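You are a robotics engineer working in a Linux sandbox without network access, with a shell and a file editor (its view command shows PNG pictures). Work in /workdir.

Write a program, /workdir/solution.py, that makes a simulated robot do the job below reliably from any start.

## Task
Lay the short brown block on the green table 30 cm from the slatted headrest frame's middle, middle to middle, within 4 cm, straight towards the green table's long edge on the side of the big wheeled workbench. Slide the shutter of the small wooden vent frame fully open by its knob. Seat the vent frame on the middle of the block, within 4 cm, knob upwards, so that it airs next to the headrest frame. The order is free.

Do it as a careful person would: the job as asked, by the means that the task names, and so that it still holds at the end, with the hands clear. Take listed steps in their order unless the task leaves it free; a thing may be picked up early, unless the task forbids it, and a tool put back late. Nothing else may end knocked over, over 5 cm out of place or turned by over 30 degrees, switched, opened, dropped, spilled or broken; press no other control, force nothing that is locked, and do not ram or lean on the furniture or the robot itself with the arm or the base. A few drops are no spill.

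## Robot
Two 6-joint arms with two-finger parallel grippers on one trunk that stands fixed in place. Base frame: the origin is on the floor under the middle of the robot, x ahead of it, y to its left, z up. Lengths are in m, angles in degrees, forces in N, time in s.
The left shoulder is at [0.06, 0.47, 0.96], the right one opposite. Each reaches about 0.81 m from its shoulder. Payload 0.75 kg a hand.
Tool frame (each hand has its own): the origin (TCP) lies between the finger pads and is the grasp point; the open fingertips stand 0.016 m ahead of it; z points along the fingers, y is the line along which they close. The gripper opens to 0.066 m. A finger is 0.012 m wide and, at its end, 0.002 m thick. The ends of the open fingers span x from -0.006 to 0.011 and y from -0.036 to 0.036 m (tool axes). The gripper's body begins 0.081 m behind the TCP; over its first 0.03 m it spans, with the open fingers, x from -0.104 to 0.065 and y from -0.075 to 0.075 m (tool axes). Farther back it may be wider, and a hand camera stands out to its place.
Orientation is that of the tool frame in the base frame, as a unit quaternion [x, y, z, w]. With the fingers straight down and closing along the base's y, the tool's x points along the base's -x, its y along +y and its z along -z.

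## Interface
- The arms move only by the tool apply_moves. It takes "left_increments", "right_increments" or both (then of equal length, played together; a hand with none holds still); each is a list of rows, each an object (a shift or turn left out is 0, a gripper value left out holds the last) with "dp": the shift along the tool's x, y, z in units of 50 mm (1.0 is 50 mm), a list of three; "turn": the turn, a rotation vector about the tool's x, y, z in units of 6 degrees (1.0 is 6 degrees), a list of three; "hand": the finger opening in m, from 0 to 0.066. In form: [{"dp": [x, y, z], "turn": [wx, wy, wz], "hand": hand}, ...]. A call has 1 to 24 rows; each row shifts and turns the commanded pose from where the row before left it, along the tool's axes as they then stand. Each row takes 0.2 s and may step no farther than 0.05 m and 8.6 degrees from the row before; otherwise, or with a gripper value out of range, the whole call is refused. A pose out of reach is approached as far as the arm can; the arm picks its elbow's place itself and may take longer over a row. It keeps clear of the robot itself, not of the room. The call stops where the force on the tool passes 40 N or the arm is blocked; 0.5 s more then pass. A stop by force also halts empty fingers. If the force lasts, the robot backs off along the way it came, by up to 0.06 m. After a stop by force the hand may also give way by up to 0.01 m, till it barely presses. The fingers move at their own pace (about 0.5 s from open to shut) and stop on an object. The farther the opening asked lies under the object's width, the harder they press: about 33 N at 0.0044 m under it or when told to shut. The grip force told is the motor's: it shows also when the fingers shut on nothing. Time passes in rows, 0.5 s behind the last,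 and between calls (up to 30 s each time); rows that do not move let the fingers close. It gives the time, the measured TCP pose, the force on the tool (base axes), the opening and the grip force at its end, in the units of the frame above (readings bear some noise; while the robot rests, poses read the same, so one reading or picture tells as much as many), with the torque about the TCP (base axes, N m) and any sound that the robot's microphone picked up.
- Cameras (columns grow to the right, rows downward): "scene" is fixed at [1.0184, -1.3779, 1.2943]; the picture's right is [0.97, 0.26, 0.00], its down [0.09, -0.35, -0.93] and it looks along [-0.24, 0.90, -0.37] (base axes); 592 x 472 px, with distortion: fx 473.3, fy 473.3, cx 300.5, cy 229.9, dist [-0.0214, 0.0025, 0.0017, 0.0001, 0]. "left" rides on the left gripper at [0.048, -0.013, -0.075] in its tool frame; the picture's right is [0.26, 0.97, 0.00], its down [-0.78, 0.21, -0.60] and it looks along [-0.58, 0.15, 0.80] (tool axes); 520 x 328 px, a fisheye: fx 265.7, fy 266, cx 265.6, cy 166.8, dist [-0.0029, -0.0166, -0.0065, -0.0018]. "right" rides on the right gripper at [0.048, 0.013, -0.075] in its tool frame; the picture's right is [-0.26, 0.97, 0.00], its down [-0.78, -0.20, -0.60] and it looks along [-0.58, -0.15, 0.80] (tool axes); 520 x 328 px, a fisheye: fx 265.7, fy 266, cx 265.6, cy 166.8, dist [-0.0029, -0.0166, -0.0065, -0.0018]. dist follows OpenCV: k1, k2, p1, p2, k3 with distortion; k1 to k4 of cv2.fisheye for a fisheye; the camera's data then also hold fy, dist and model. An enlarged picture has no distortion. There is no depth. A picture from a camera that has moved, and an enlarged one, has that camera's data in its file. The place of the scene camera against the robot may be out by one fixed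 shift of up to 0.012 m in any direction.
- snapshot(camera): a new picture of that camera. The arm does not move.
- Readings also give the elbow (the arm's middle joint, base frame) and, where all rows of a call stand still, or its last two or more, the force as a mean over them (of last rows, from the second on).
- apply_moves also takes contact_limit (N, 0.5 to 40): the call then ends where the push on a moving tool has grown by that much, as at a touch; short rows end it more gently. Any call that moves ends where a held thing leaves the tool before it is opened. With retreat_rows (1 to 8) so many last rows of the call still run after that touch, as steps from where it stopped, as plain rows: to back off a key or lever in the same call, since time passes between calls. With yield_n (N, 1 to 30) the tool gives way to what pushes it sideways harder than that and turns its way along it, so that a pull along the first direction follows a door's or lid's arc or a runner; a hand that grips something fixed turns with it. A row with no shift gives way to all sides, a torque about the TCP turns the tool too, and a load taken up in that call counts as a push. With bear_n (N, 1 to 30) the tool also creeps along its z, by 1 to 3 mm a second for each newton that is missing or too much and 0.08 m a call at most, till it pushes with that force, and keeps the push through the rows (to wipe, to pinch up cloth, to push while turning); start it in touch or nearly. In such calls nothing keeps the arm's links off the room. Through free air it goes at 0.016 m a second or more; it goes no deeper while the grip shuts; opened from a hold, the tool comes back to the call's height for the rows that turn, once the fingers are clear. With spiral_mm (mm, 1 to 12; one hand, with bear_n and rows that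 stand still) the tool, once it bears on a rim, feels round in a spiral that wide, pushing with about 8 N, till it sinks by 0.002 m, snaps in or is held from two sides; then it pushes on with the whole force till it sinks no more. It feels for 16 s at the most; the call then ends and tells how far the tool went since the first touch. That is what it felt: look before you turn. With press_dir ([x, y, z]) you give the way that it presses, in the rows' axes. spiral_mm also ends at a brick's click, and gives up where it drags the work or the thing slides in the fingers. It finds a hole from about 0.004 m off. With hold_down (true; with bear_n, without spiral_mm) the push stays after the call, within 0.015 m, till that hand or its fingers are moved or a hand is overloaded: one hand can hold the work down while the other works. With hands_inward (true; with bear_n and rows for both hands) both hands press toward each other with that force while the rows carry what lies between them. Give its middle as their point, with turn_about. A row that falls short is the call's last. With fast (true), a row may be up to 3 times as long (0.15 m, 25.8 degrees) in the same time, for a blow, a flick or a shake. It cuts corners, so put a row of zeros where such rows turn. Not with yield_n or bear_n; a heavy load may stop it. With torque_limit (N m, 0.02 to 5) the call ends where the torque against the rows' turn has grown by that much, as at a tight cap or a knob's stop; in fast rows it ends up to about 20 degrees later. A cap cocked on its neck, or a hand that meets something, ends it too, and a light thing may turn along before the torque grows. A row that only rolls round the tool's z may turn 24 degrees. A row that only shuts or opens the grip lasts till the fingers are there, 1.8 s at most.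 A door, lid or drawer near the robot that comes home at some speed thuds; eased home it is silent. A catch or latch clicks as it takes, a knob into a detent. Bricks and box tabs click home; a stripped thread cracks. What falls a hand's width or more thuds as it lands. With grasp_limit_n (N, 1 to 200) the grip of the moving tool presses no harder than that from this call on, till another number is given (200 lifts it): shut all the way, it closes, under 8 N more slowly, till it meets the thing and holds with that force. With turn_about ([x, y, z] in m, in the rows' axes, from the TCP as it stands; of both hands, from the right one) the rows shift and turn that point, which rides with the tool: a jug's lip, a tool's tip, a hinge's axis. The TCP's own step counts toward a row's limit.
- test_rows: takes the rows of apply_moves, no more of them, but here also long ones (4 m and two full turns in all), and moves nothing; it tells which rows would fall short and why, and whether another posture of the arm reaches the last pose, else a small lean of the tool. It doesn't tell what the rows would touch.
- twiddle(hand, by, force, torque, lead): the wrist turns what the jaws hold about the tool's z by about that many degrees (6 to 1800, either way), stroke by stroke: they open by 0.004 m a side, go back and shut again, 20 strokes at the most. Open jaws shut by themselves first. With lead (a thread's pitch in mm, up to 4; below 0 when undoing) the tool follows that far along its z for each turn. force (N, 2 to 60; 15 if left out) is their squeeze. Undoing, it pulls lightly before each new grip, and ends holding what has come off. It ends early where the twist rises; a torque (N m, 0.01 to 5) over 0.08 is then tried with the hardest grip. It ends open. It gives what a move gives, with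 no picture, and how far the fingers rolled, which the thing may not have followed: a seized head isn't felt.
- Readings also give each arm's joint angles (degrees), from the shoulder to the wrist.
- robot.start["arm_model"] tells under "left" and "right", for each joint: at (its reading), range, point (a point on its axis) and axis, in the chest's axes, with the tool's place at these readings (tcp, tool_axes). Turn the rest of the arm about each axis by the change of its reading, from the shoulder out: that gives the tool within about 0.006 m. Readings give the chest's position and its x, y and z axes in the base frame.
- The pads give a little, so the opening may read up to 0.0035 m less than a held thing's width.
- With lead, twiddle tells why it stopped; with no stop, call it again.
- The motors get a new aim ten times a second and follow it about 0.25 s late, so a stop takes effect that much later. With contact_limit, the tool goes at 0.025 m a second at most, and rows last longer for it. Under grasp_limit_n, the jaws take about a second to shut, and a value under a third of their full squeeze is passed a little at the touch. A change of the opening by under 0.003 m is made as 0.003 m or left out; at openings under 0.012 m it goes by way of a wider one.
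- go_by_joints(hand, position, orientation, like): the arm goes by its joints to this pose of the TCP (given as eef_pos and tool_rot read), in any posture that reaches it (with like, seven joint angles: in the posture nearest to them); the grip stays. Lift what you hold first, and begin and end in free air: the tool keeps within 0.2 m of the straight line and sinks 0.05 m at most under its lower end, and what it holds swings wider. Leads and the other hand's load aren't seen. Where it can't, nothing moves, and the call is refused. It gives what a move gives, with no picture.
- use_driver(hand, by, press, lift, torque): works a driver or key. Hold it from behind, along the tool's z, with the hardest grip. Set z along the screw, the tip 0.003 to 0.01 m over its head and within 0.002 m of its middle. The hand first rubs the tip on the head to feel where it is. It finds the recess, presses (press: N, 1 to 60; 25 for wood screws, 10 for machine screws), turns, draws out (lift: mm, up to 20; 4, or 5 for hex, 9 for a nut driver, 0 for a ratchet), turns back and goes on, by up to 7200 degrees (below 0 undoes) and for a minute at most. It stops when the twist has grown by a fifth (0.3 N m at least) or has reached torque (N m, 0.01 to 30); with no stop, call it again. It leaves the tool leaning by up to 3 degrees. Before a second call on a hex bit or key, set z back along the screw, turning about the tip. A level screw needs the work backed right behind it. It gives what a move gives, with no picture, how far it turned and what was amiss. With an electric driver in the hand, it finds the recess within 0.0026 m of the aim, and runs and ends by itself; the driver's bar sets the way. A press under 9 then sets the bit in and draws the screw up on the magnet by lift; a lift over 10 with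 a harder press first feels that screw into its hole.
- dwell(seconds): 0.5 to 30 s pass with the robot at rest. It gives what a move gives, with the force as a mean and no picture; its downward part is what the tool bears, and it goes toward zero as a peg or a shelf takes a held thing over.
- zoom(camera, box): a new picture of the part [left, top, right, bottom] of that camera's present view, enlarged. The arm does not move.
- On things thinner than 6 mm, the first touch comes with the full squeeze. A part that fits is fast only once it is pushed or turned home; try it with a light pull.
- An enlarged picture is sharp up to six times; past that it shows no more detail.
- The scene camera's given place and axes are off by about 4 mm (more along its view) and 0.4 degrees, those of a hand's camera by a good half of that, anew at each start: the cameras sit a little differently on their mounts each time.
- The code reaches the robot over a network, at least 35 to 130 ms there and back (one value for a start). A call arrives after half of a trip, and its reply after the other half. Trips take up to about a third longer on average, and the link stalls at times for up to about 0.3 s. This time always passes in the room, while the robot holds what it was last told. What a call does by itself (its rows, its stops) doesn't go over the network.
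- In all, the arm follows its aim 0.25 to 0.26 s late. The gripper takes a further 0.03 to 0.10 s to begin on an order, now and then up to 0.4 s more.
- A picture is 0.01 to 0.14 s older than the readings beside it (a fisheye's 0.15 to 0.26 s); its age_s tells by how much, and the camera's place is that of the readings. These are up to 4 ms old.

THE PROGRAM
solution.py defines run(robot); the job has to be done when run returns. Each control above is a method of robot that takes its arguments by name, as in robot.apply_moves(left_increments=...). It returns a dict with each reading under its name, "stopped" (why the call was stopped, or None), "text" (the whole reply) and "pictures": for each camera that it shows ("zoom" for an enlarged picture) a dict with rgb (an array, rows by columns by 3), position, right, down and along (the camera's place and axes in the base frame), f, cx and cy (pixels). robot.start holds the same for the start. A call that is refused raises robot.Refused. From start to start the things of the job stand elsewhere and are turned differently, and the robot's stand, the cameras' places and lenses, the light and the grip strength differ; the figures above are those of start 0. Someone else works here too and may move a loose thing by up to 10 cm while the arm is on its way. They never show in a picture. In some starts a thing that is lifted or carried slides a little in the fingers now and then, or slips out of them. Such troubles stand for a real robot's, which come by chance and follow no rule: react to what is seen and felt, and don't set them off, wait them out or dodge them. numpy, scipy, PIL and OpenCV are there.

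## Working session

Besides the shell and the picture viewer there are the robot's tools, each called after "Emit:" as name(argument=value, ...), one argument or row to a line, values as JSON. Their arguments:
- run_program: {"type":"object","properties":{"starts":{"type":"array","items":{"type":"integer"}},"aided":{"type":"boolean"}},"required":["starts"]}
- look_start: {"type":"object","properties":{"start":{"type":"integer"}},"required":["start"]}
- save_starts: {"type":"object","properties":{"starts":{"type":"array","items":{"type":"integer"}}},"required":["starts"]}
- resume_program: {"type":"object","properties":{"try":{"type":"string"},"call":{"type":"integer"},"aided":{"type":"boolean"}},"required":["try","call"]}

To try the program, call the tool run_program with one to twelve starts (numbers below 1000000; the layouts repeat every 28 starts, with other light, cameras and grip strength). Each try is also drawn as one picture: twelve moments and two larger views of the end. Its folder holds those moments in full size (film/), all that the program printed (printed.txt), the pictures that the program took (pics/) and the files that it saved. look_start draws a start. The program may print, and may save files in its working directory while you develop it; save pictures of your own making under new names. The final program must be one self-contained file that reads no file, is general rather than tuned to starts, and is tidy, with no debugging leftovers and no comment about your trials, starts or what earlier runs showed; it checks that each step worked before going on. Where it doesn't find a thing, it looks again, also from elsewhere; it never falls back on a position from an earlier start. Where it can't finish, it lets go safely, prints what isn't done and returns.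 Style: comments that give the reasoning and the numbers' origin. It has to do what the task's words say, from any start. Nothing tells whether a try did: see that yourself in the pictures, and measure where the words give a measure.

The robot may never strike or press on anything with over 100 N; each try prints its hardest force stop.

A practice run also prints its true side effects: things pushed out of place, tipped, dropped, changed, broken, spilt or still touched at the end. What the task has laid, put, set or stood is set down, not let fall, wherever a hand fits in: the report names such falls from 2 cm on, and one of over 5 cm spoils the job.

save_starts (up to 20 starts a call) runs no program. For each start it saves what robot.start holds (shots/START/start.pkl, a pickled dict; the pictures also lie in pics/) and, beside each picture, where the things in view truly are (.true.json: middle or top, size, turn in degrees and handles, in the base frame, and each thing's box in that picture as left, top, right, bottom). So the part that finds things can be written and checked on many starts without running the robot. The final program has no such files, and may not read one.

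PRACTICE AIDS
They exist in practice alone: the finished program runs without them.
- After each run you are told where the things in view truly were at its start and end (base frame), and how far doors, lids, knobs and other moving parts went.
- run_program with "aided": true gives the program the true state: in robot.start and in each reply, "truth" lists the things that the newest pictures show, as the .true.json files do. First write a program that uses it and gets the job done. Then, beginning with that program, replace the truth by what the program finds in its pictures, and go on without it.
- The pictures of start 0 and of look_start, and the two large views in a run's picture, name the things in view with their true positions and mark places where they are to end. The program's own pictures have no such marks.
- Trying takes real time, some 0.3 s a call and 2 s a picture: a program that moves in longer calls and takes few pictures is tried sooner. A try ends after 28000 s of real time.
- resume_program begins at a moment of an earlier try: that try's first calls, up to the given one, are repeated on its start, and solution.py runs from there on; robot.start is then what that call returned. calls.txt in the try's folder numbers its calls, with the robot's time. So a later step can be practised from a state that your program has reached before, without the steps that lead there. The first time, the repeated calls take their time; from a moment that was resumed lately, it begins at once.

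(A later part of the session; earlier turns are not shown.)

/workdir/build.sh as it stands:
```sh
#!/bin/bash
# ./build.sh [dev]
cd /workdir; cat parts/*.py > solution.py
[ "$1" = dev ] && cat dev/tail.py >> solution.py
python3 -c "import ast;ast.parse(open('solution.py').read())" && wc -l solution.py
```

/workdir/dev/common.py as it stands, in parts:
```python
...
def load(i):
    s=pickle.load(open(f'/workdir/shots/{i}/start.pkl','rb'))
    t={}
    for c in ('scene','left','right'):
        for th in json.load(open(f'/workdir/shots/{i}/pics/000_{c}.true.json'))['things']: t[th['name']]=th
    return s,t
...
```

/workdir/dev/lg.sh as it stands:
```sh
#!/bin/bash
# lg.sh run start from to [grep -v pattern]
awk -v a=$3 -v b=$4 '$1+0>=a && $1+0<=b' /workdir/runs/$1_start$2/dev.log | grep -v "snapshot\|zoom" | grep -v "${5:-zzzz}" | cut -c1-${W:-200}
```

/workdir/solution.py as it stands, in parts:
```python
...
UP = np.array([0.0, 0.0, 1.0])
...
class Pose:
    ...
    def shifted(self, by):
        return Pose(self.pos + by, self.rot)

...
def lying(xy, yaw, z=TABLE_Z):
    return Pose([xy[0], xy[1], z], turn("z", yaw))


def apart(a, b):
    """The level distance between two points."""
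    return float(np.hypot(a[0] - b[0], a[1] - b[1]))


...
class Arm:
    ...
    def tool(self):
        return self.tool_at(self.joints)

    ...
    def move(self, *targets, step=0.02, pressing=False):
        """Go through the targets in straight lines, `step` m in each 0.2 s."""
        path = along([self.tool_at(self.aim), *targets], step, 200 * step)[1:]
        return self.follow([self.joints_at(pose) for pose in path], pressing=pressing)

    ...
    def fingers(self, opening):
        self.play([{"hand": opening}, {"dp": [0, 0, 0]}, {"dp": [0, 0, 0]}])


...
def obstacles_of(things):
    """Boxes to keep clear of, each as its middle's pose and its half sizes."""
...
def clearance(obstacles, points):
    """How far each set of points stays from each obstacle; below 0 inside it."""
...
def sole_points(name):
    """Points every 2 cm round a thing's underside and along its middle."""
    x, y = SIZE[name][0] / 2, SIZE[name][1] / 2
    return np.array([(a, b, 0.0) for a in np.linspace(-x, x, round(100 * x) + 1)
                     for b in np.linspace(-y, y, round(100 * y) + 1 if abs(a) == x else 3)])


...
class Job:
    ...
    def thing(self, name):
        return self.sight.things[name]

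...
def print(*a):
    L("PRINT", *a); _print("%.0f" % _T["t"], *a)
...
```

```bash
cd /workdir; W=200 dev/lg.sh 016 29 56 84 | head -50
```

```text
  56.6    #37 r 13 rows [0.3502, -0.4775, 1.1797] F [10.7, 1.1, 8.7] gap 0.066  
  56.6   near headrest [ 0.4882 -0.4319  0.7025] yaw 179.9 tilt 0.2 slide 0.0000 sup 0.90 shown 0.96
  56.6 scene_fit headrest headrest [ 0.4882 -0.4319  0.7025] yaw 179.9 tilt 0.2 slide 0.0000 sup 0.90 shown 0.96 TRUE [0.487, -0.427, 0.722] yaw 180.0 tilt 0 
  56.6   near vent [0.4055 0.1089 0.6964] yaw 170.2 tilt 0.2 slide -0.0003 sup 1.00 shown 1.00
  56.6 scene_fit vent vent [0.4055 0.1089 0.6964] yaw 170.2 tilt 0.2 slide -0.0003 sup 1.00 shown 1.00 TRUE [0.41, 0.114, 0.714] yaw 170.0 tilt 0 0.0
  56.6   near block [ 0.5125 -0.168   0.7017] yaw 115.4 tilt 0.2 slide 0.0000 sup 1.00 shown 1.00
  56.6 scene_fit block block [ 0.5125 -0.168   0.7017] yaw 115.4 tilt 0.2 slide 0.0000 sup 1.00 shown 1.00 TRUE [0.511, -0.168, 0.712] yaw 116.0 tilt 0 
  56.6 PRINT Carrying the block with the right hand.
  56.6 PLAN r tilt 0 at [-3.  0. 19.] yaw 180 via 0 dyaw 30 to [ 0.489  -0.1319  0.7   ] q [[35.0, 57.0, 64.0, -4.0, 58.0, 101.0], [40.0, 58.0, 63.0, -4.0, 59.0, 76.0]]
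  63.6    #41 r 22 rows [0.5052, -0.1519, 0.8317] F [-15.4, -12.0, 1.9] gap 0.066  
  63.6   near block [ 0.5119 -0.1658  0.6998] yaw 115.7 tilt 0.7 slide 0.0000 sup 1.00 shown 0.72
  63.6 meet True bias [-0.7  0.3 -0.2  3.3  1.3 -1.5] offset [ 7.1 -5.9  2.3] tool in thing [ 12.9   1.  131.7] TRUE [0.511, -0.168, 0.712] yaw 116.0 tilt 0 
  65.3    #43 r 4 rows [0.5149, -0.1659, 0.7787] F [-0.3, 0.8, 4.5] gap 0.066  
  65.3 settle True err [ 2.3 -0.1 -0.4] [ 0.1  0.2 -0.3] q [ 35.  51.  64.  -3.  64. 100.]
  65.3   near block [ 0.5124 -0.1688  0.7002] yaw 115.4 tilt 0.0 slide 0.0000 sup 1.00 shown 0.69
  65.3 meet True bias [-0.6  0.3 -0.2  3.3  1.3 -1.4] offset [ 7.3 -5.3  2.2] tool in thing [-3.4 -2.5 79. ] TRUE [0.511, -0.168, 0.712] yaw 116.0 tilt 0 
  66.7    #45 r 3 rows [0.5129, -0.1655, 0.7576] F [3.4, 2.7, 4.6] gap 0.066  
  66.7 settle True err [0.5 0.8 0.3] [ 0.  -0.3  0.1] q [ 35.  52.  65.  -3.  61. 100.]
  66.7   near block [ 0.5124 -0.1684  0.6997] yaw 115.3 tilt 0.1 slide 0.0000 sup 1.00 shown 0.69
  66.7 meet True bias [-0.6  0.3 -0.3  3.4  1.3 -1.5] offset [ 7.5 -5.5  2.3] tool in thing [-2.4 -1.  58.1] TRUE [0.511, -0.168, 0.712] yaw 116.0 tilt 0 
  67.9    #47 r 2 rows [0.5106, -0.1669, 0.7455] F [-17.8, -12.3, 5.3] gap 0.066  
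  69.0    #48 r 2 rows [0.511, -0.167, 0.7438] F [14.8, 10.4, -5.2] gap 0.066  
  70.0    #49 r 2 rows [0.5103, -0.1678, 0.7449] F [-6.3, -3.5, -6.0] gap 0.066  
  71.0    #50 r 2 rows [0.5121, -0.1662, 0.747] F [5.0, 3.7, -7.4] gap 0.066  
  71.0 settle True err [-0.1  0.3 -0.9] [ 0.   0.2 -0.1] q [ 35.  54.  65.  -3.  60. 100.]
  71.0   near block [ 0.5126 -0.168   0.7002] yaw 115.4 tilt 0.0 slide 0.0000 sup 1.00 shown 0.69
  71.0 meet True bias [-0.6  0.3 -0.3  3.5  1.2 -1.5] offset [ 7.4 -5.6  2.2] tool in thing [-2.7  0.1 47.4] TRUE [0.511, -0.168, 0.712] yaw 116.0 tilt 0 
  72.9    #52 r 5 rows [0.5183, -0.1627, 0.7408] F [-18.9, -13.2, 17.8] gap 0.066  
  72.9 PRINT Trouble: the fingers landed on the block.
  73.9    #53 r 2 rows [0.5185, -0.1625, 0.7408] F [-16.9, -12.5, 16.7] gap 0.066  
  75.5    #54 r 5 rows [0.5124, -0.1661, 0.7513] F [-0.2, -1.2, -9.0] gap 0.066  
  77.6    #55 r 6 rows [0.5175, -0.1651, 0.8437] F [16.6, 10.3, -4.9] gap 0.066  
  82.6    #56 r 22 rows [0.35, -0.4706, 1.1772] F [12.1, 2.4, 8.9] gap 0.066  
  82.6   near headrest [ 0.4879 -0.4324  0.7023] yaw 179.9 tilt 0.2 slide 0.0000 sup 0.88 shown 0.96
  82.6 scene_fit headrest headrest [ 0.4879 -0.4324  0.7023] yaw 179.9 tilt 0.2 slide 0.0000 sup 0.88 shown 0.96 TRUE [0.487, -0.427, 0.722] yaw 180.0 tilt 0 
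  82.6   near vent [0.4054 0.1089 0.6963] yaw 170.2 tilt 0.2 slide -0.0003 sup 1.00 shown 1.00
  82.6 scene_fit vent vent [0.4054 0.1089 0.6963] yaw 170.2 tilt 0.2 slide -0.0003 sup 1.00 shown 1.00 TRUE [0.41, 0.114, 0.714] yaw 170.0 tilt 0 0.0
  82.6   near block [ 0.5145 -0.1666  0.7016] yaw 115.3 tilt 0.1 slide 0.0000 sup 1.00 shown 1.00
  82.6 scene_fit block block [ 0.5145 -0.1666  0.7016] yaw 115.3 tilt 0.1 slide 0.0000 sup 1.00 shown 1.00 TRUE [0.513, -0.166, 0.712] yaw 115.0 tilt 0 
  82.6 PRINT Carrying the block with the right hand.
  82.6 PLAN r tilt 0 at [ 3.  0. 19.] yaw 0 via 0 dyaw 30 to [ 0.4887 -0.1324  0.7   ] q [[36.0, 57.0, 63.0, -3.0, 58.0, -79.0], [40.0, 57.0, 64.0, -3.0, 58.0, -104.0]]
```

```bash
cd /workdir; cat > dev/fault_drop.py <<'E'
# dev only: let go of the vent once, part way over the block, to practise the recovery
_hp, _F = Job.held_pose, {"done": False}
def _held(self, arm, thing, held):
    out = _hp(self, arm, thing, held)
    if thing.name == "vent" and not _F["done"]:
        pose = arm.tool * out
        room = clearance(obstacles_of([self.thing("block")]), lying(pose.pos, pose.yaw)(sole_points("vent")))[0]
        if room < -0.005:
            _F["done"] = True; print("TEST: letting go at", apart(pose.pos, self.goal))
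            arm.fingers(0.05); arm.move(arm.tool.shifted(0.035 * UP)); arm.fingers(0.0); arm.settle = lambda *a: (delattr(arm, "settle"), False)[1]
    return out
Job.held_pose = _held
E
./build.sh dev; cat dev/fault_drop.py >> solution.py
```

```text
1489 solution.py
```

Emit:
run_program(
  starts=[4,9,13,2,17,27],
  aided=true,
)

```text
start 4: the program ran to its end; ended at 168 s after 147 calls; force stops 0; side effects: none; picture: runs/017_start4/film.png
truly, at the start (base frame, m): seasoned sample middle [0.618, -0.102, 0.712], turned -163.0 degrees; green steel table top [0.874, -0.225, 0.7], turned 180.0 degrees; second vent shutter middle [0.458, 0.184, 0.719], slid to 0.0 (shut 0.0, open 0.115); sliding vent middle [0.4, 0.184, 0.714], turned 180.0 degrees; cabin headrest middle [0.457, -0.341, 0.722], turned 180.0 degrees
truly, at the end (base frame, m): seasoned sample middle [0.457, -0.044, 0.712], turned -164.0 degrees; green steel table top [0.874, -0.225, 0.7], turned 180.0 degrees; second vent shutter middle [0.402, -0.053, 0.744], slid to 0.115 (shut 0.0, open 0.115); sliding vent middle [0.457, -0.037, 0.739], turned -164.0 degrees
truly, parts that move: second vent shutter slides from 0 (shut) to 115 (open) mm: 0 at the start, 0 to 115 on the way, 115 at the end
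goal [ 0.4598 -0.0409  0.7   ] table 0.4 boards 0.0
22 Carrying the block with the right hand.
59 Opening the shutter with the left hand.
91 Carrying the vent with the left hand.
113 TEST: letting go at 0.08826736650881067
117 Trouble: the vent slipped out of the fingers.
125 Carrying the vent with the right hand.
167 The job is done.
calls 147 cpu 14

start 9: the program ran to its end; ended at 212 s after 176 calls; force stops 0; side effects: none; picture: runs/017_start9/film.png
truly, at the start (base frame, m): seasoned sample middle [0.618, -0.172, 0.712], turned 4.0 degrees; second vent shutter middle [0.439, 0.056, 0.719], slid to 0.0 (shut 0.0, open 0.115); sliding vent middle [0.382, 0.066, 0.714], turned 171.0 degrees; cabin headrest middle [0.492, -0.466, 0.722], turned -180.0 degrees
truly, at the end (base frame, m): seasoned sample middle [0.496, -0.169, 0.712], turned -10.0 degrees; green steel table top [0.874, -0.225, 0.7], turned -180.0 degrees; second vent shutter middle [0.447, -0.162, 0.744], slid to 0.115 (shut 0.0, open 0.115); sliding vent middle [0.503, -0.172, 0.739], turned 170.0 degrees
truly, parts that move: second vent shutter slides from 0 (shut) to 115 (open) mm: 0 at the start, 0 to 115 on the way, 115 at the end
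goal [ 0.4878 -0.1589  0.7   ] table -0.0 boards 0.0
25 Carrying the block with the right hand.
62 Opening the shutter with the left hand.
98 Carrying the vent with the right hand.
129 TEST: letting go at 0.0004399271326581447
133 Trouble: the vent slipped out of the fingers.
140 Carrying the vent with the right hand.
177 Carrying the vent with the right hand.
211 The job is done.
calls 176 cpu 19

start 13: the program ran to its end; ended at 182 s after 148 calls; force stops 0; side effects: none; picture: runs/017_start13/film.png
truly, at the start (base frame, m): seasoned sample middle [0.561, -0.148, 0.712], turned 70.0 degrees; green steel table top [0.874, -0.225, 0.7], turned 180.0 degrees; second vent shutter middle [0.432, 0.061, 0.719], slid to 0.0 (shut 0.0, open 0.115); sliding vent middle [0.382, 0.091, 0.714], turned 150.0 degrees; cabin headrest middle [0.467, -0.489, 0.722], turned 180.0 degrees
truly, at the end (base frame, m): seasoned sample middle [0.47, -0.184, 0.712], turned 100.0 degrees; green steel table top [0.874, -0.225, 0.7], turned 180.0 degrees; second vent shutter middle [0.472, -0.15, 0.744], slid to 0.1149 (shut 0.0, open 0.115); sliding vent middle [0.481, -0.207, 0.739], turned 99.0 degrees
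truly, parts that move: second vent shutter slides from 0 (shut) to 115 (open) mm: 0 at the start, 0 to 115 on the way, 114.9 at the end
goal [ 0.4596 -0.1888  0.7   ] table 0.4 boards 1.0
25 Carrying the block with the right hand.
62 Opening the shutter with the left hand.
98 Carrying the vent with the right hand.
120 TEST: letting go at 0.23315840543987756
125 Trouble: the vent slipped out of the fingers.
133 Carrying the vent with the right hand.
182 The job is done.
calls 148 cpu 16

start 2: the program ran to its end; ended at 276 s after 209 calls; force stops 1, the hardest at 40 N; side effects: none; picture: runs/017_start2/film.png
truly, at the start (base frame, m): seasoned sample middle [0.622, 0.141, 0.712], turned -104.0 degrees; green steel table top [0.775, 0.424, 0.7], turned -90.0 degrees; second vent shutter middle [0.316, 0.008, 0.719], slid to 0.0 (shut 0.0, open 0.115); sliding vent middle [0.316, -0.05, 0.714], turned -90.0 degrees
truly, at the end (base frame, m): seasoned sample middle [0.555, 0.042, 0.712], turned -79.0 degrees; green steel table top [0.775, 0.424, 0.7], turned -90.0 degrees; second vent shutter middle [0.579, -0.015, 0.744], slid to 0.1081 (shut 0.0, open 0.115); sliding vent middle [0.569, 0.034, 0.739], turned -78.0 degrees
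truly, parts that move: second vent shutter slides from 0 (shut) to 115 (open) mm: 0 at the start, 0 to 115 on the way, 108.1 at the end
goal [0.5601 0.0388 0.7   ] table 90.2 boards 89.5
28 Dragging the block with the left hand.
58 Carrying the block with the left hand.
95 Opening the shutter with the right hand.
104 Trouble: the vent is not where it was seen.
114 Opening the shutter with the right hand.
147 Carrying the vent with the right hand.
171 TEST: letting go at 0.08720894989472604
176 Trouble: the vent slipped out of the fingers.
184 Carrying the vent with the left hand.
191 Trouble: the vent is not where it was seen.
201 Carrying the vent with the right hand.
241 Carrying the vent with the left hand.
262 Trouble: the vent is taken back and set down.
276 Trouble: no way of going on is within reach.
276 Not done: lay the block, open the shutter, seat the vent.
calls 209 cpu 31

start 17: the program ran to its end; ended at 183 s after 155 calls; force stops 0; side effects: none; picture: runs/017_start17/film.png
truly, at the start (base frame, m): seasoned sample middle [0.528, -0.085, 0.712], turned 33.0 degrees; green steel table top [0.874, -0.175, 0.7], turned 180.0 degrees; second vent shutter middle [0.443, 0.163, 0.719], slid to 0.0 (shut 0.0, open 0.115); sliding vent middle [0.392, 0.191, 0.714], turned 151.0 degrees; cabin headrest middle [0.397, -0.349, 0.722], turned 180.0 degrees
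truly, at the end (base frame, m): seasoned sample middle [0.398, -0.049, 0.712], turned 18.0 degrees; green steel table top [0.874, -0.175, 0.7], turned 180.0 degrees; second vent shutter middle [0.361, -0.041, 0.744], slid to 0.115 (shut 0.0, open 0.115); sliding vent middle [0.417, -0.054, 0.739], turned 168.0 degrees
truly, parts that move: second vent shutter slides from 0 (shut) to 115 (open) mm: 0 at the start, 0 to 115 on the way, 115 at the end
goal [ 0.4037 -0.0476  0.7   ] table -0.1 boards 0.5
22 Carrying the block with the right hand.
29 Trouble: the block is not where it was seen.
37 Carrying the block with the right hand.
72 Opening the shutter with the left hand.
106 Carrying the vent with the left hand.
129 TEST: letting go at 0.09709367021812416
133 Trouble: the vent slipped out of the fingers.
143 Carrying the vent with the left hand.
183 The job is done.
calls 155 cpu 17

start 27: the program ran to its end; ended at 483 s after 273 calls; force stops 0; side effects: none; picture: runs/017_start27/film.png
truly, at the start (base frame, m): seasoned sample middle [0.614, -0.253, 0.712], turned 86.0 degrees; green steel table top [0.874, -0.225, 0.7], turned -180.0 degrees; second vent shutter middle [0.42, -0.087, 0.719], slid to 0.0 (shut 0.0, open 0.115); sliding vent middle [0.379, -0.046, 0.714], turned 135.0 degrees; cabin headrest middle [0.492, -0.593, 0.722], turned -180.0 degrees
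truly, at the end (base frame, m): seasoned sample middle [0.487, -0.295, 0.712], turned 87.0 degrees; green steel table top [0.874, -0.225, 0.7], turned -180.0 degrees; second vent shutter middle [0.531, -0.253, 0.741], slid to 0.1148 (shut 0.0, open 0.115); sliding vent middle [0.533, -0.31, 0.735], turned 93.0 degrees
truly, parts that move: second vent shutter slides from 0 (shut) to 115 (open) mm: 0 at the start, 0 to 115 on the way, 114.8 at the end
goal [ 0.478 -0.302  0.7  ] table 0.2 boards 1.5
30 Carrying the block with the right hand.
67 Opening the shutter with the right hand.
107 Carrying the vent with the right hand.
133 TEST: letting go at 0.21706604798391804
137 Trouble: the vent slipped out of the fingers.
149 Carrying the vent with the right hand.
159 Trouble: the vent is not where it was seen.
172 Carrying the vent with the right hand.
178 Trouble: the vent is not where it was seen.
187 Carrying the vent with the right hand.
hand_fit vent False
hand_fit vent False
483 Trouble: the vent can't be found.
483 Not done: seat the vent.
calls 273 cpu 96
```

```bash
cd /workdir; W=190 dev/lg.sh 017 27 133 235 "settle" | grep -v "headrest" | head -90
```

```text
 134.5    #97 r 3 rows [0.3825, -0.0468, 0.7899] F [14.0, 18.0, -5.7] gap 0.0498  
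 135.7    #98 r 3 rows [0.3827, -0.0473, 0.8275] F [-1.1, -1.4, -9.1] gap 0.0498  
 137.4    #99 r 3 rows [0.3837, -0.0474, 0.8289] F [5.4, 6.2, -5.7] gap 0.0  
 137.4 PRINT Trouble: the vent slipped out of the fingers.
 138.4    #100 r 2 rows [0.3844, -0.0465, 0.8304] F [16.4, 16.9, -3.5] gap 0.0  
 140.2    #101 r 6 rows [0.3833, -0.0467, 0.8657] F [-2.1, -2.5, -8.6] gap 0.0  
 141.9    #102 r 5 rows [0.3771, -0.0464, 0.931] F [-1.2, -1.9, -8.0] gap 0.0  
 147.3    #103 r 24 rows [0.4003, -0.403, 1.1621] F [12.9, 2.9, 9.0] gap 0.0655  
 149.4    #104 r 7 rows [0.3467, -0.4699, 1.1866] F [9.9, 0.8, 9.5] gap 0.0655  
 149.4   near vent [ 0.3563 -0.0779  0.7024] yaw 106.2 tilt 0.2 slide 0.0908 sup 0.62 shown 0.93
 149.4   near vent [ 0.3556 -0.0875  0.7011] yaw 119.5 tilt 5.1 slide 0.1087 sup 0.84 shown 0.95
 149.4 scene_fit vent vent [ 0.3556 -0.0875  0.7011] yaw 119.5 tilt 5.1 slide 0.1087 sup 0.84 shown 0.95 TRUE [0.411, -0.096, 0.727] yaw 123.0 tilt 6 0.115
 149.4   near block [ 0.4814 -0.3049  0.7047] yaw 86.0 tilt 0.2 slide 0.0000 sup 1.00 shown 0.90
 149.4 scene_fit block block [ 0.4814 -0.3049  0.7047] yaw 86.0 tilt 0.2 slide 0.0000 sup 1.00 shown 0.90 TRUE [0.488, -0.295, 0.712] yaw 87.0 tilt 0 
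 149.4 PRINT Carrying the vent with the right hand.
 149.4 PLAN r tilt 12 at [53.  0. 43.] yaw -0 via 0 dyaw -30 to [ 0.3482 -0.1324  0.7   ] q [[53.0, 49.0, 76.0, 12.0, 53.0, -72.0], [48.0, 42.0, 90.0, 16.0, 39.0, -51.0]]
 157.8    #108 r 24 rows [0.3974, -0.0951, 0.9126] F [-13.8, -13.4, -1.7] gap 0.0655  
 159.4    #109 r 5 rows [0.3496, -0.0406, 0.8451] F [-11.9, -16.8, 1.1] gap 0.0655  
 159.4   near vent [ 0.3833 -0.0908  0.687 ] yaw 122.2 tilt 5.6 slide 0.1108 sup 0.50 shown 0.32
 159.4   unconvincing vent [ 0.3833 -0.0908  0.687 ] yaw 122.2 tilt 5.6 slide 0.1108 sup 0.50 shown 0.32
 159.4 meet False bias [ 0.6 -0.2  0.3 -3.7 -0.3  1.3] offset [-20.1   0.8  -0.4] tool in thing [ 35.8   0.2 145.9] TRUE [0.411, -0.096, 0.727] yaw 123.0 tilt 6 0.115
 159.4 PRINT Trouble: the vent is not where it was seen.
 161.8    #111 r 2 rows [0.3498, -0.0398, 0.8453] F [-9.2, -13.7, 1.6] gap 0.0655  
 163.5    #112 r 5 rows [0.3477, -0.0413, 0.8716] F [-2.0, -1.9, -8.5] gap 0.0655  
 165.1    #113 r 5 rows [0.3517, -0.0455, 0.9447] F [-1.7, -1.7, -9.1] gap 0.0655  
 170.7    #114 r 24 rows [0.3831, -0.4205, 1.1715] F [12.2, 2.4, 9.4] gap 0.0655  
 172.3    #115 r 5 rows [0.3474, -0.4687, 1.1893] F [10.1, 0.6, 9.3] gap 0.0655  
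 172.3   near vent [ 0.357  -0.0873  0.7016] yaw 120.5 tilt 5.4 slide 0.1115 sup 0.93 shown 0.95
 172.3 scene_fit vent vent [ 0.357  -0.0873  0.7016] yaw 120.5 tilt 5.4 slide 0.1115 sup 0.93 shown 0.95 TRUE [0.411, -0.096, 0.727] yaw 123.0 tilt 6 0.115
 172.3   near block [ 0.4808 -0.3048  0.7045] yaw 85.9 tilt 0.2 slide 0.0000 sup 1.00 shown 0.92
 172.3 scene_fit block block [ 0.4808 -0.3048  0.7045] yaw 85.9 tilt 0.2 slide 0.0000 sup 1.00 shown 0.92 TRUE [0.488, -0.295, 0.712] yaw 87.0 tilt 0 
 172.3 PRINT Carrying the vent with the right hand.
 172.3 PLAN r tilt 12 at [56. -1. 43.] yaw -30 via 0 dyaw -35 to [ 0.4808 -0.3048  0.725 ] q [[55.0, 47.0, 80.0, 7.0, 46.0, -39.0], [23.0, 38.0, 92.0, 14.0, 40.0, -41.0]]
 177.7    #119 r 20 rows [0.3415, -0.0431, 0.8456] F [-9.5, -14.1, 1.6] gap 0.0655  
 177.7   near vent [ 0.3977 -0.1021  0.7122] yaw 124.3 tilt 4.5 slide 0.1153 sup 0.92 shown 0.55
 177.7 meet False bias [ 0.6 -0.2  0.3 -3.7 -0.3  1.3] offset [-20.1   0.8  -0.4] tool in thing [ 38.1   8.8 147.3] TRUE [0.411, -0.096, 0.727] yaw 123.0 tilt 6 0.115
 177.7 PRINT Trouble: the vent is not where it was seen.
 179.8    #121 r 2 rows [0.3415, -0.0425, 0.8458] F [-8.0, -11.7, 1.7] gap 0.0655  
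 181.4    #122 r 5 rows [0.339, -0.0417, 0.8707] F [-0.7, -2.8, -9.2] gap 0.0655  
 183.0    #123 r 5 rows [0.3347, -0.0492, 0.9483] F [-2.1, -2.1, -8.1] gap 0.0655  
 186.7    #124 r 15 rows [0.3483, -0.4712, 1.1845] F [10.2, 0.5, 9.9] gap 0.0655  
 186.7   near vent [ 0.3619 -0.0882  0.7032] yaw 121.6 tilt 5.8 slide 0.1117 sup 0.97 shown 0.94
 186.7 scene_fit vent vent [ 0.3619 -0.0882  0.7032] yaw 121.6 tilt 5.8 slide 0.1117 sup 0.97 shown 0.94 TRUE [0.411, -0.096, 0.727] yaw 123.0 tilt 6 0.115
 186.7   near block [ 0.4807 -0.3047  0.7045] yaw 86.1 tilt 0.2 slide 0.0000 sup 1.00 shown 0.93
 186.7 scene_fit block block [ 0.4807 -0.3047  0.7045] yaw 86.1 tilt 0.2 slide 0.0000 sup 1.00 shown 0.93 TRUE [0.488, -0.295, 0.712] yaw 87.0 tilt 0 
 186.7 PRINT Carrying the vent with the right hand.
 186.7 PLAN r tilt 0 at [57. -1. 41.] yaw -30 via 0 dyaw -36 to [ 0.4807 -0.3047  0.725 ] q [[57.0, 53.0, 67.0, -2.0, 63.0, -32.0], [26.0, 44.0, 80.0, 4.0, 56.0, -31.0]]
 191.6    #128 r 18 rows [0.3382, -0.0221, 0.8399] F [-11.7, -19.3, 2.1] gap 0.0655  
 191.6   near vent [ 0.3972 -0.1021  0.7138] yaw 123.9 tilt 4.9 slide 0.1152 sup 0.99 shown 0.51
 191.6 meet True bias [ 2.7  0.3  0.7 -5.  -0.8  6. ] offset [-43.1  11.6  -7.8] tool in thing [ 95.1  22.  134.1] TRUE [0.411, -0.096, 0.727] yaw 123.0 tilt 6 0.115
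 194.1    #130 r 4 rows [0.3833, -0.047, 0.8143] F [-1.4, -1.9, 4.2] gap 0.0655  
 194.1   near vent [ 0.362  -0.0868  0.6999] yaw 121.5 tilt 6.0 slide 0.1152 sup 0.93 shown 0.45
 194.1 meet True bias [ 2.6  0.1  0.6 -4.8 -0.7  5.8] offset [-43.1   9.8  -5.9] tool in thing [ 51.6  -2.7 107.2] TRUE [0.411, -0.096, 0.727] yaw 123.0 tilt 6 0.115
 195.5    #132 r 3 rows [0.3823, -0.0476, 0.7856] F [1.4, 2.7, 4.1] gap 0.0655  
 195.5   near vent [ 0.3609 -0.0872  0.7036] yaw 121.6 tilt 6.0 slide 0.1150 sup 0.89 shown 0.42
 195.5 meet True bias [ 2.5  0.1  0.6 -4.5 -0.7  5.6] offset [-41.9   9.   -6. ] tool in thing [53.1 -2.3 78.4] TRUE [0.411, -0.096, 0.727] yaw 123.0 tilt 6 0.115
 197.6    #134 r 2 rows [0.3812, -0.0488, 0.7787] F [3.7, 4.0, 3.8] gap 0.0655  
 197.6   near vent [ 0.3617 -0.0884  0.7038] yaw 121.5 tilt 6.0 slide 0.1149 sup 0.88 shown 0.43
 197.6 meet True bias [ 2.4  0.2  0.6 -4.2 -0.6  5.3] offset [-41.    8.9  -6. ] tool in thing [53.2 -1.2 71.3] TRUE [0.411, -0.096, 0.727] yaw 123.0 tilt 6 0.115
 200.3    #136 r 3 rows [0.3807, -0.049, 0.7779] F [-1.2, -1.3, 5.2] gap 0.0495  
 202.2    #137 r 6 rows [0.3802, -0.0492, 0.7481] F [3.2, 3.1, 4.7] gap 0.0495  
 203.6    #138 r 3 rows [0.38, -0.049, 0.7466] F [-1.3, -1.2, 5.1] gap 0.0207  
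 205.2    #139 r 5 rows [0.3748, -0.0481, 0.777] F [15.4, 20.1, -8.2] gap 0.0207  
 205.2 held  [ 49.5 -28.5  37.1] -> vent [ 0.3552 -0.0848  0.7299] yaw 120.8 tilt 2.5 slide 0.1149 sup 0.97 shown 0.94 TRUE [0.406, -0.093, 0.752] yaw 122.0 tilt 1 0.115
 206.7    #141 r 3 rows [0.3766, -0.0466, 0.7893] F [15.3, 20.4, -8.4] gap 0.0207  
 206.7   near block [ 0.481  -0.3048  0.7046] yaw 86.0 tilt 0.2 slide 0.0000 sup 1.00 shown 1.00
 209.6    #143 r 10 rows [0.4263, -0.1163, 0.7902] F [9.4, 10.4, -8.3] gap 0.0207  
 209.6 held  [ 49.1 -27.7  37.1] -> vent [ 0.3977 -0.1541  0.7409] yaw 110.1 tilt 0.5 slide 0.1149 sup 0.97 shown 0.94 TRUE [0.449, -0.165, 0.764] yaw 112.0 tilt 2 0.115
 209.6   near block [ 0.4796 -0.3046  0.7042] yaw 85.9 tilt 0.2 slide 0.0000 sup 1.00 shown 0.94
 212.5    #146 r 9 rows [0.473, -0.1815, 0.7905] F [11.1, 6.8, -8.4] gap 0.0207  
 212.5 held  [ 49.3 -28.1  37.3] -> vent [ 0.4357 -0.2217  0.741 ] yaw 100.1 tilt 0.5 slide 0.1149 sup 0.97 shown 0.94 TRUE [0.486, -0.234, 0.764] yaw 102.0 tilt 1 0.115
 212.5   near block [ 0.4788 -0.3045  0.704 ] yaw 86.5 tilt 0.1 slide 0.0000 sup 0.98 shown 0.75
 215.3    #149 r 9 rows [0.5188, -0.2465, 0.7955] F [-17.3, -6.8, -1.5] gap 0.0207  
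 215.3 held  [ 49.1 -28.2  37.1] -> vent [ 0.4726 -0.2863  0.7463] yaw 89.1 tilt 0.5 slide 0.1149 sup 0.97 shown 0.94 TRUE [0.521, -0.3, 0.769] yaw 91.0 tilt 2 0.115
 216.5    #151 r 2 rows [0.5206, -0.2466, 0.7927] F [4.3, 1.3, 2.6] gap 0.0207  
 217.6    #152 r 2 rows [0.5162, -0.2497, 0.7867] F [-6.7, -3.6, 1.3] gap 0.0207  
 217.6   near block [ 0.4803 -0.3043  0.7044] yaw 85.6 tilt 0.0 slide 0.0000 sup 0.94 shown 0.49
 219.0    #154 r 3 rows [0.5305, -0.2642, 0.7899] F [-20.4, -6.4, 0.4] gap 0.0207  
 219.0 held  [ 46.5 -26.   40.1] -> vent [ 0.481  -0.3003  0.7379] yaw 84.7 tilt 4.0 slide 0.1149 sup 0.97 shown 0.94 TRUE [0.529, -0.316, 0.759] yaw 87.0 tilt 6 0.115
 220.5    #156 r 3 rows [0.527, -0.2656, 0.7867] F [-19.4, -9.2, 0.8] gap 0.0207  
 220.5   near block [ 0.4815 -0.3047  0.7048] yaw 86.0 tilt 0.1 slide 0.0000 sup 0.99 shown 0.51
 221.9    #158 r 3 rows [0.5297, -0.2712, 0.7799] F [-1.3, -0.9, 1.1] gap 0.0207  
 223.0    #159 r 2 rows [0.5262, -0.2712, 0.775] F [-17.9, -8.8, 0.8] gap 0.0207  
 224.0    #160 r 2 rows [0.5271, -0.268, 0.7718] F [-7.6, -3.6, 2.1] gap 0.0207  
 225.0    #161 r 2 rows [0.5262, -0.2672, 0.7689] F [-16.8, -7.9, 3.0] gap 0.0207  
 226.1    #162 r 2 rows [0.5268, -0.2659, 0.7675] F [-17.1, -8.1, 5.1] gap 0.0207  
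 227.1    #163 r 2 rows [0.5287, -0.2643, 0.7657] F [-18.0, -9.6, 6.9] gap 0.0207  
 228.2    #164 r 2 rows [0.5306, -0.2623, 0.7642] F [-17.8, -10.7, 8.7] gap 0.0211  
 229.2    #165 r 2 rows [0.5307, -0.2602, 0.7643] F [-18.8, -9.6, 2.3] gap 0.0211  
 230.8    #166 r 3 rows [0.5319, -0.2599, 0.7646] F [-13.4, -7.0, 4.0] gap 0.05  
```

```bash
cd /workdir; W=190 dev/lg.sh 017 2 176 280 "settle" | grep -v "near headrest" | grep -v "meet True" | awk '!($1<240 && /rows/)' | head -100
```

```text
 183.5 scene_fit headrest headrest [0.86   0.0399 0.7028] yaw 90.2 tilt 0.1 slide 0.0000 sup 0.97 shown 0.96 TRUE [0.851, 0.043, 0.722] yaw -90.0 tilt 0 
 183.5   near vent [ 0.4641 -0.0042  0.7003] yaw -93.9 tilt 0.1 slide 0.1200 sup 0.42 shown 0.63
 183.5   near vent [ 0.4697 -0.0169  0.71  ] yaw -101.1 tilt 8.7 slide 0.1146 sup 0.93 shown 0.79
 183.5 scene_fit vent vent [ 0.4697 -0.0169  0.71  ] yaw -101.1 tilt 8.7 slide 0.1146 sup 0.93 shown 0.79 TRUE [0.476, -0.006, 0.73] yaw -102.0 tilt 9 0.1148
 183.5   near block [0.5646 0.0379 0.7021] yaw 101.2 tilt 0.0 slide 0.0000 sup 0.98 shown 0.67
 183.5 PRINT Carrying the vent with the left hand.
 183.5 PLAN l tilt 30 at [57.  1. 44.] yaw 60 via 0 dyaw -8 to [0.5657 0.0451 0.725 ] q [[-60.0, 59.0, 60.0, 31.0, 29.0, -41.0], [-44.0, 60.0, 52.0, -5.0, 35.0, 6.0]]
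 191.2   near vent [ 0.4823 -0.0049  0.7109] yaw -101.2 tilt 8.9 slide 0.1150 sup 0.82 shown 0.25
 191.2   unconvincing vent [ 0.4823 -0.0049  0.7109] yaw -101.2 tilt 8.9 slide 0.1150 sup 0.82 shown 0.25
 191.2 meet False bias [0.1 0.5 0.1 1.  2.5 1.8] offset [ 13.5 -10.5   4.8] tool in thing [ 41.9 -40.3 157.9] TRUE [0.476, -0.006, 0.73] yaw -102.0 tilt 9 0.1148
 191.2 PRINT Trouble: the vent is not where it was seen.
 201.3 scene_fit headrest headrest [0.86   0.0399 0.7027] yaw 90.2 tilt 0.2 slide 0.0000 sup 0.96 shown 0.96 TRUE [0.851, 0.043, 0.722] yaw -90.0 tilt 0 
 201.3   near vent [ 0.4782 -0.0136  0.7138] yaw -101.4 tilt 8.8 slide 0.1152 sup 0.95 shown 0.79
 201.3 scene_fit vent vent [ 0.4782 -0.0136  0.7138] yaw -101.4 tilt 8.8 slide 0.1152 sup 0.95 shown 0.79 TRUE [0.476, -0.006, 0.73] yaw -102.0 tilt 9 0.1148
 201.3   near block [0.5646 0.0379 0.7021] yaw 101.2 tilt 0.0 slide 0.0000 sup 0.99 shown 0.66
 201.3 PRINT Carrying the vent with the right hand.
 201.3 PLAN r tilt 36 at [58.  0. 44.] yaw 120 via 0 dyaw 22 to [0.5631 0.0375 0.725 ] q [[52.0, 46.0, 94.0, -82.0, 27.0, 116.0], [40.0, 63.0, 49.0, 4.0, 35.0, 4.0]]
 207.0   near vent [ 0.4862 -0.0119  0.7207] yaw -102.1 tilt 9.4 slide 0.1151 sup 0.93 shown 0.39
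 208.7   near vent [ 0.4783 -0.0136  0.7141] yaw -101.1 tilt 8.8 slide 0.1148 sup 0.95 shown 0.39
 210.1   near vent [ 0.4787 -0.014   0.7137] yaw -100.9 tilt 8.7 slide 0.1144 sup 0.93 shown 0.47
 211.2   near vent [ 0.4779 -0.0138  0.7139] yaw -101.3 tilt 8.8 slide 0.1142 sup 0.93 shown 0.48
 217.9 held  [ 0.8 49.7 50.7] -> vent [ 0.4745 -0.0257  0.7248] yaw -101.4 tilt 3.2 slide 0.1142 sup 0.95 shown 0.79 TRUE [0.474, -0.018, 0.742] yaw -101.0 tilt 3 0.115
 219.3   near block [0.5631 0.0372 0.7011] yaw 101.4 tilt 0.1 slide 0.0000 sup 1.00 shown 0.77
 222.0   unconvincing vent [0.5501 0.0324 0.7515] yaw -83.8 tilt 0.7 slide 0.1151 sup 0.65 shown 0.55
 222.0 held same [ 0.8 49.7 50.7] -> vent [0.5504 0.0318 0.7525] yaw -83.3 tilt 1.1 slide 0.1142 sup 0.95 shown 0.79 TRUE [0.552, 0.039, 0.771] yaw -83.0 tilt 2 0.1149
 223.4   near block [0.5666 0.0389 0.7029] yaw 101.4 tilt 0.0 slide 0.0000 sup 1.00 shown 0.46
 224.7 held  [ 0.9 49.1 50.9] -> vent [0.5623 0.036  0.7385] yaw -78.8 tilt 0.2 slide 0.1142 sup 0.95 shown 0.79 TRUE [0.563, 0.043, 0.757] yaw -79.0 tilt 0 0.1149
 224.7   near block [0.5666 0.0388 0.7028] yaw 101.4 tilt 0.0 slide 0.0000 sup 1.00 shown 0.37
 240.6    #183 r 16 rows [0.349, -0.4734, 1.182] F [11.5, 0.7, 9.1] gap 0.066  
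 240.6 scene_fit headrest headrest [0.8602 0.04   0.7029] yaw 90.2 tilt 0.1 slide 0.0000 sup 0.96 shown 0.96 TRUE [0.851, 0.043, 0.722] yaw -90.0 tilt 0 
 240.6   near vent [0.5737 0.0427 0.7271] yaw -78.1 tilt 0.1 slide 0.1148 sup 0.97 shown 0.63
 240.6 scene_fit vent vent [0.5737 0.0427 0.7271] yaw -78.1 tilt 0.1 slide 0.1148 sup 0.97 shown 0.63 TRUE [0.563, 0.046, 0.739] yaw -78.0 tilt 0 0.115
 240.6   near block [0.4709 0.0493 0.7001] yaw 102.0 tilt 0.0 slide 0.0000 sup 1.00 shown 0.50
 240.6 PRINT Carrying the vent with the left hand.
 240.6 PLAN l tilt 41 at [57. -0. 44.] yaw 60 via 0 dyaw 0 to [ 0.3604 -0.0366  0.7   ] q [[-48.0, 67.0, 44.0, 32.0, 35.0, -53.0], [-71.0, 60.0, 63.0, 51.0, 39.0, -91.0]]
 247.3    #187 l 21 rows [0.5085, -0.0045, 0.8814] F [-13.6, 17.9, 1.9] gap 0.066  
 247.3   near vent [0.5701 0.046  0.7226] yaw -78.4 tilt 0.9 slide 0.1145 sup 0.76 shown 0.47
 250.0    #189 l 5 rows [0.5512, -0.0036, 0.8298] F [-17.4, 20.4, 4.5] gap 0.066  
 250.0   near vent [0.5756 0.0423 0.7235] yaw -78.2 tilt 0.1 slide 0.1136 sup 0.81 shown 0.39
 252.1    #191 l 3 rows [0.5655, -0.01, 0.8088] F [-20.6, 22.6, 3.9] gap 0.066  
 252.1   near vent [0.5741 0.0422 0.7251] yaw -77.9 tilt 0.1 slide 0.1127 sup 0.82 shown 0.31
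 254.2    #193 l 2 rows [0.5725, -0.0135, 0.7983] F [-20.9, 24.4, 4.9] gap 0.066  
 254.2   near vent [0.574  0.0424 0.7247] yaw -77.9 tilt 0.3 slide 0.1129 sup 0.78 shown 0.36
 256.9    #195 l 3 rows [0.5729, -0.0135, 0.7982] F [-20.9, 23.6, 4.9] gap 0.0499  
 258.7    #196 l 6 rows [0.5723, -0.0134, 0.7694] F [-18.8, 23.1, 7.1] gap 0.0499  
 260.3    #197 l 3 rows [0.5729, -0.0141, 0.7699] F [-9.2, 12.4, 4.4] gap 0.0207  
 261.6    #198 l 3 rows [0.5752, -0.0222, 0.788] F [-9.7, 11.5, 1.2] gap 0.0207 stopped in row 3 (left hand): the force on the tool passed its limit at 40 N (the readings are from after the 
 261.6 PRINT Trouble: the vent is taken back and set down.
 263.0    #199 l 4 rows [0.5699, -0.0118, 0.7698] F [23.8, -29.3, -10.6] gap 0.0207  
 264.2    #200 l 3 rows [0.5725, -0.0055, 0.7717] F [23.3, -27.3, -11.7] gap 0.0207  
 265.2    #201 l 2 rows [0.5724, -0.0108, 0.7779] F [-13.3, 16.0, 1.4] gap 0.0207  
 266.2    #202 l 2 rows [0.5756, -0.0167, 0.7912] F [-18.5, 22.5, 1.9] gap 0.0207  
 267.6    #203 l 3 rows [0.5759, -0.0182, 0.7945] F [-17.9, 23.4, 3.8] gap 0.0497  
 269.6    #204 l 7 rows [0.5752, -0.0204, 0.8383] F [8.8, -9.4, -7.8] gap 0.0497  
 271.1    #205 l 5 rows [0.5291, -0.0011, 0.8941] F [18.0, -21.7, -3.9] gap 0.0497  
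 275.9    #206 l 21 rows [0.3498, 0.4724, 1.182] F [11.1, -1.3, 9.8] gap 0.0655  
 275.9 scene_fit headrest headrest [0.86   0.04   0.7029] yaw 90.2 tilt 0.1 slide 0.0000 sup 0.97 shown 0.97 TRUE [0.851, 0.043, 0.722] yaw -90.0 tilt 0 
 275.9   near vent [0.5803 0.0311 0.7274] yaw -78.2 tilt 0.1 slide 0.1078 sup 1.00 shown 0.60
 275.9 scene_fit vent vent [0.5803 0.0311 0.7274] yaw -78.2 tilt 0.1 slide 0.1078 sup 1.00 shown 0.60 TRUE [0.569, 0.034, 0.739] yaw -78.0 tilt 0 0.1081
 275.9   near block [0.4759 0.0366 0.6996] yaw 102.1 tilt 0.1 slide 0.0000 sup 0.99 shown 0.51
 275.9 PRINT Trouble: no way of going on is within reach.
 275.9 PRINT Not done: lay the block, open the shutter, seat the vent.
```

```bash
cd /workdir; for s in 9 13 17 4; do echo == $s; t=$(grep "TEST" runs/017_start$s/dev.log | awk '{print $1}'); W=175 dev/lg.sh 017 $s $t 400 "settle\|rows\|headrest\|meet True" | grep "scene_fit\|PRINT\|PLAN\|near block" | awk '!/near block/ || prev ~ /scene_fit vent/ {print} {prev=$0}'; done; grep -n "zoom" runs/017_start2/dev.log | awk '$2+0>240 && $2+0<241'
```

```text
== 9
 128.6 PRINT TEST: letting go at 0.0004399271326581447
 133.0 PRINT Trouble: the vent slipped out of the fingers.
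 140.3 scene_fit vent vent [ 0.4658 -0.124   0.713 ] yaw 174.8 tilt 0.4 slide 0.1136 sup 0.95 shown 0.61 TRUE [0.506, -0.161, 0.739] yaw 173.0 tilt 0 0.1143
 140.3   near block [ 0.4866 -0.1592  0.6987] yaw -10.1 tilt 0.0 slide 0.0000 sup 0.92 shown 0.54
 140.3 PRINT Carrying the vent with the right hand.
 140.3 PLAN r tilt 0 at [53.  0. 41.] yaw 180 via 0 dyaw -5 to [ 0.4874 -0.1596  0.725 ] q [[41.0, 43.0, 81.0, 3.0, 56.0, 51.0], [37.0, 43.0, 82.0, 3.0, 56.0, 52.0]]
 176.7 scene_fit vent vent [ 0.5147 -0.1832  0.7224] yaw 168.4 tilt 0.3 slide 0.1137 sup 1.00 shown 0.66 TRUE [0.529, -0.197, 0.739] yaw 168.0 tilt 0 0.1149
 176.7   near block [ 0.4971 -0.0988  0.6987] yaw -14.2 tilt 0.0 slide 0.0000 sup 0.30 shown 0.28
 176.7 PRINT Carrying the vent with the right hand.
 176.7 PLAN r tilt 0 at [53.  0. 41.] yaw 180 via 0 dyaw 1 to [ 0.4874 -0.1596  0.725 ] q [[29.0, 46.0, 76.0, 3.0, 58.0, 47.0], [33.0, 44.0, 80.0, 3.0, 57.0, 50.0]]
 210.9 scene_fit vent vent [ 0.4911 -0.1602  0.7232] yaw 169.8 tilt 0.2 slide 0.1147 sup 1.00 shown 0.59 TRUE [0.503, -0.172, 0.739] yaw 170.0 tilt 0 0.115
 210.9   near block [ 0.4911 -0.1633  0.7007] yaw -10.1 tilt 0.0 slide 0.0000 sup 0.98 shown 0.45
 210.9 PRINT The job is done.
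== 13
 120.2 PRINT TEST: letting go at 0.23315840543987756
 124.6 PRINT Trouble: the vent slipped out of the fingers.
 133.4 scene_fit vent vent [0.3725 0.0524 0.7044] yaw 139.2 tilt 5.7 slide 0.1141 sup 0.94 shown 0.83 TRUE [0.394, 0.024, 0.728] yaw 138.0 tilt 6 0.115
 133.4   near block [ 0.4628 -0.1874  0.7027] yaw 100.7 tilt 0.0 slide 0.0000 sup 1.00 shown 0.94
 133.4 scene_fit block block [ 0.4628 -0.1874  0.7027] yaw 100.7 tilt 0.0 slide 0.0000 sup 1.00 shown 0.94 TRUE [0.469, -0.185, 0.712] yaw 100.0 tilt 0 
 133.4 PRINT Carrying the vent with the right hand.
 133.4 PLAN r tilt 22 at [57. -1. 44.] yaw -60 via 0 dyaw -38 to [ 0.4628 -0.1874  0.725 ] q [[64.0, 59.0, 58.0, -2.0, 44.0, -20.0], [40.0, 38.0, 95.0, -1.0, 26.0, -5.0]]
 181.5 scene_fit vent vent [ 0.4697 -0.199   0.723 ] yaw 99.4 tilt 0.1 slide 0.1153 sup 0.90 shown 0.72 TRUE [0.481, -0.207, 0.739] yaw 99.0 tilt 0 0.1149
 181.5   near block [ 0.4625 -0.1865  0.7002] yaw 100.4 tilt 0.0 slide 0.0000 sup 0.83 shown 0.21
 181.5 PRINT The job is done.
== 17
 129.1 PRINT TEST: letting go at 0.09709367021812416
 133.3 PRINT Trouble: the vent slipped out of the fingers.
 142.6 scene_fit vent vent [0.3846 0.0528 0.7102] yaw 173.5 tilt 8.1 slide 0.1174 sup 0.96 shown 0.74 TRUE [0.391, 0.048, 0.73] yaw 174.0 tilt 8 0.115
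 142.6   near block [ 0.4056 -0.0464  0.7008] yaw 17.9 tilt 0.2 slide 0.0000 sup 1.00 shown 0.83
 142.6 PRINT Carrying the vent with the left hand.
 142.6 PLAN l tilt 12 at [58.  0. 43.] yaw 180 via 0 dyaw -6 to [ 0.4123 -0.0479  0.725 ] q [[-63.0, 37.0, 101.0, 20.0, 26.0, -73.0], [-65.0, 55.0, 58.0, 12.0, 57.0, -59.0]]
 182.9 scene_fit vent vent [ 0.4275 -0.0518  0.7275] yaw 167.5 tilt 0.1 slide 0.1144 sup 0.97 shown 0.53 TRUE [0.417, -0.054, 0.739] yaw 168.0 tilt 0 0.115
 182.9   near block [ 0.4053 -0.0467  0.7007] yaw 17.7 tilt 0.1 slide 0.0000 sup 0.96 shown 0.32
 182.9 PRINT The job is done.
== 4
 112.6 PRINT TEST: letting go at 0.08826736650881067
 116.9 PRINT Trouble: the vent slipped out of the fingers.
 124.7 scene_fit vent vent [0.4423 0.0465 0.7135] yaw 174.9 tilt 8.6 slide 0.1145 sup 0.77 shown 0.67 TRUE [0.439, 0.049, 0.729] yaw 174.0 tilt 9 0.115
 124.7   near block [ 0.4616 -0.0448  0.6982] yaw 16.1 tilt 0.0 slide 0.0000 sup 1.00 shown 0.31
 124.7 PRINT Carrying the vent with the right hand.
 124.7 PLAN r tilt 22 at [56. -1. 44.] yaw -120 via 0 dyaw 21 to [ 0.4606 -0.0414  0.725 ] q [[62.0, 59.0, 55.0, -12.0, 49.0, 13.0], [47.0, 40.0, 91.0, 20.0, 30.0, -44.0]]
 167.2 scene_fit vent vent [ 0.4599 -0.0355  0.7241] yaw -163.4 tilt 0.2 slide 0.1143 sup 0.91 shown 0.54 TRUE [0.457, -0.037, 0.739] yaw -164.0 tilt 0 0.115
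 167.2   near block [ 0.4605 -0.041   0.6991] yaw 15.9 tilt 0.0 slide 0.0000 sup 1.00 shown 0.35
 167.2 PRINT The job is done.
342: 240.6    #184 zoom {'camera': 'scene', 'box': [172, 214, 369, 370]}
345: 240.6    #185 zoom {'camera': 'scene', 'box': [227, 165, 397, 300]}
348: 240.6    #186 zoom {'camera': 'scene', 'box': [227, 173, 396, 308]}
```

```bash
cd /workdir; python3 - <<'E'
import pickle,cv2,numpy as np
def get(run,pred):
    P=pickle.load(open(f'/workdir/runs/{run}/fits.pkl','rb'))
    return [cv2.resize(cv2.imdecode(b,1),(520,400),interpolation=cv2.INTER_AREA) for t,b in P if pred(int(t[1:]))]
a=get('017_start2',lambda n:n in(185,186)); b=get('017_start27',lambda n:170<=n<=176)
print(len(a),len(b))
ims=(a+b)[:6]; ims+=[ims[0]*0]*(6-len(ims))
cv2.imwrite('view/a.png',np.vstack([np.hstack(ims[:3]),np.hstack(ims[3:])]))
E
W=175 dev/lg.sh 017 27 235 270 "settle" | head -30
```

```text
2 3
 237.5    #169 r 14 rows [0.3473, -0.4714, 1.1841] F [9.6, -0.2, 10.7] gap 0.066  
 237.5   near headrest [ 0.4834 -0.6025  0.7058] yaw 0.2 tilt 0.2 slide 0.0000 sup 1.00 shown 0.47
 237.5 scene_fit headrest headrest [ 0.4834 -0.6025  0.7058] yaw 0.2 tilt 0.2 slide 0.0000 sup 1.00 shown 0.47 TRUE [0.492, -0.593, 0.722] yaw -180.0 tilt 0 
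 237.5   near vent [ 0.4919 -0.3111  0.7285] yaw 98.3 tilt 0.1 slide 0.1150 sup 0.52 shown 0.63
 237.5   near vent [ 0.4953 -0.3144  0.7256] yaw 92.1 tilt 5.1 slide 0.1142 sup 0.65 shown 0.65
 237.5 scene_fit vent None TRUE [0.533, -0.31, 0.735] yaw 93.0 tilt 17 0.1148
 249.2    #177 r 9 rows [0.4475, -0.3445, 0.9727] F [-12.6, -3.9, -2.2] gap 0.066  
 249.2   near vent [ 0.4683 -0.2975  0.7308] yaw 90.0 tilt 1.0 slide 0.1049 sup 0.58 shown 0.80
 251.4    #179 r 2 rows [0.4495, -0.3444, 0.9762] F [-15.6, -3.7, -5.1] gap 0.066  
 255.4    #181 r 9 rows [0.4395, -0.6172, 0.95] F [10.0, -4.0, 3.5] gap 0.066  
 261.0    #183 r 15 rows [0.446, -0.1124, 0.8795] F [-18.4, -16.5, -1.7] gap 0.066  
 265.0    #185 r 9 rows [0.4273, -0.3675, 0.9508] F [16.5, 5.0, 0.8] gap 0.066  
 269.9    #187 r 14 rows [0.4526, -0.8442, 0.8775] F [-18.8, 18.3, -1.8] gap 0.066  
```

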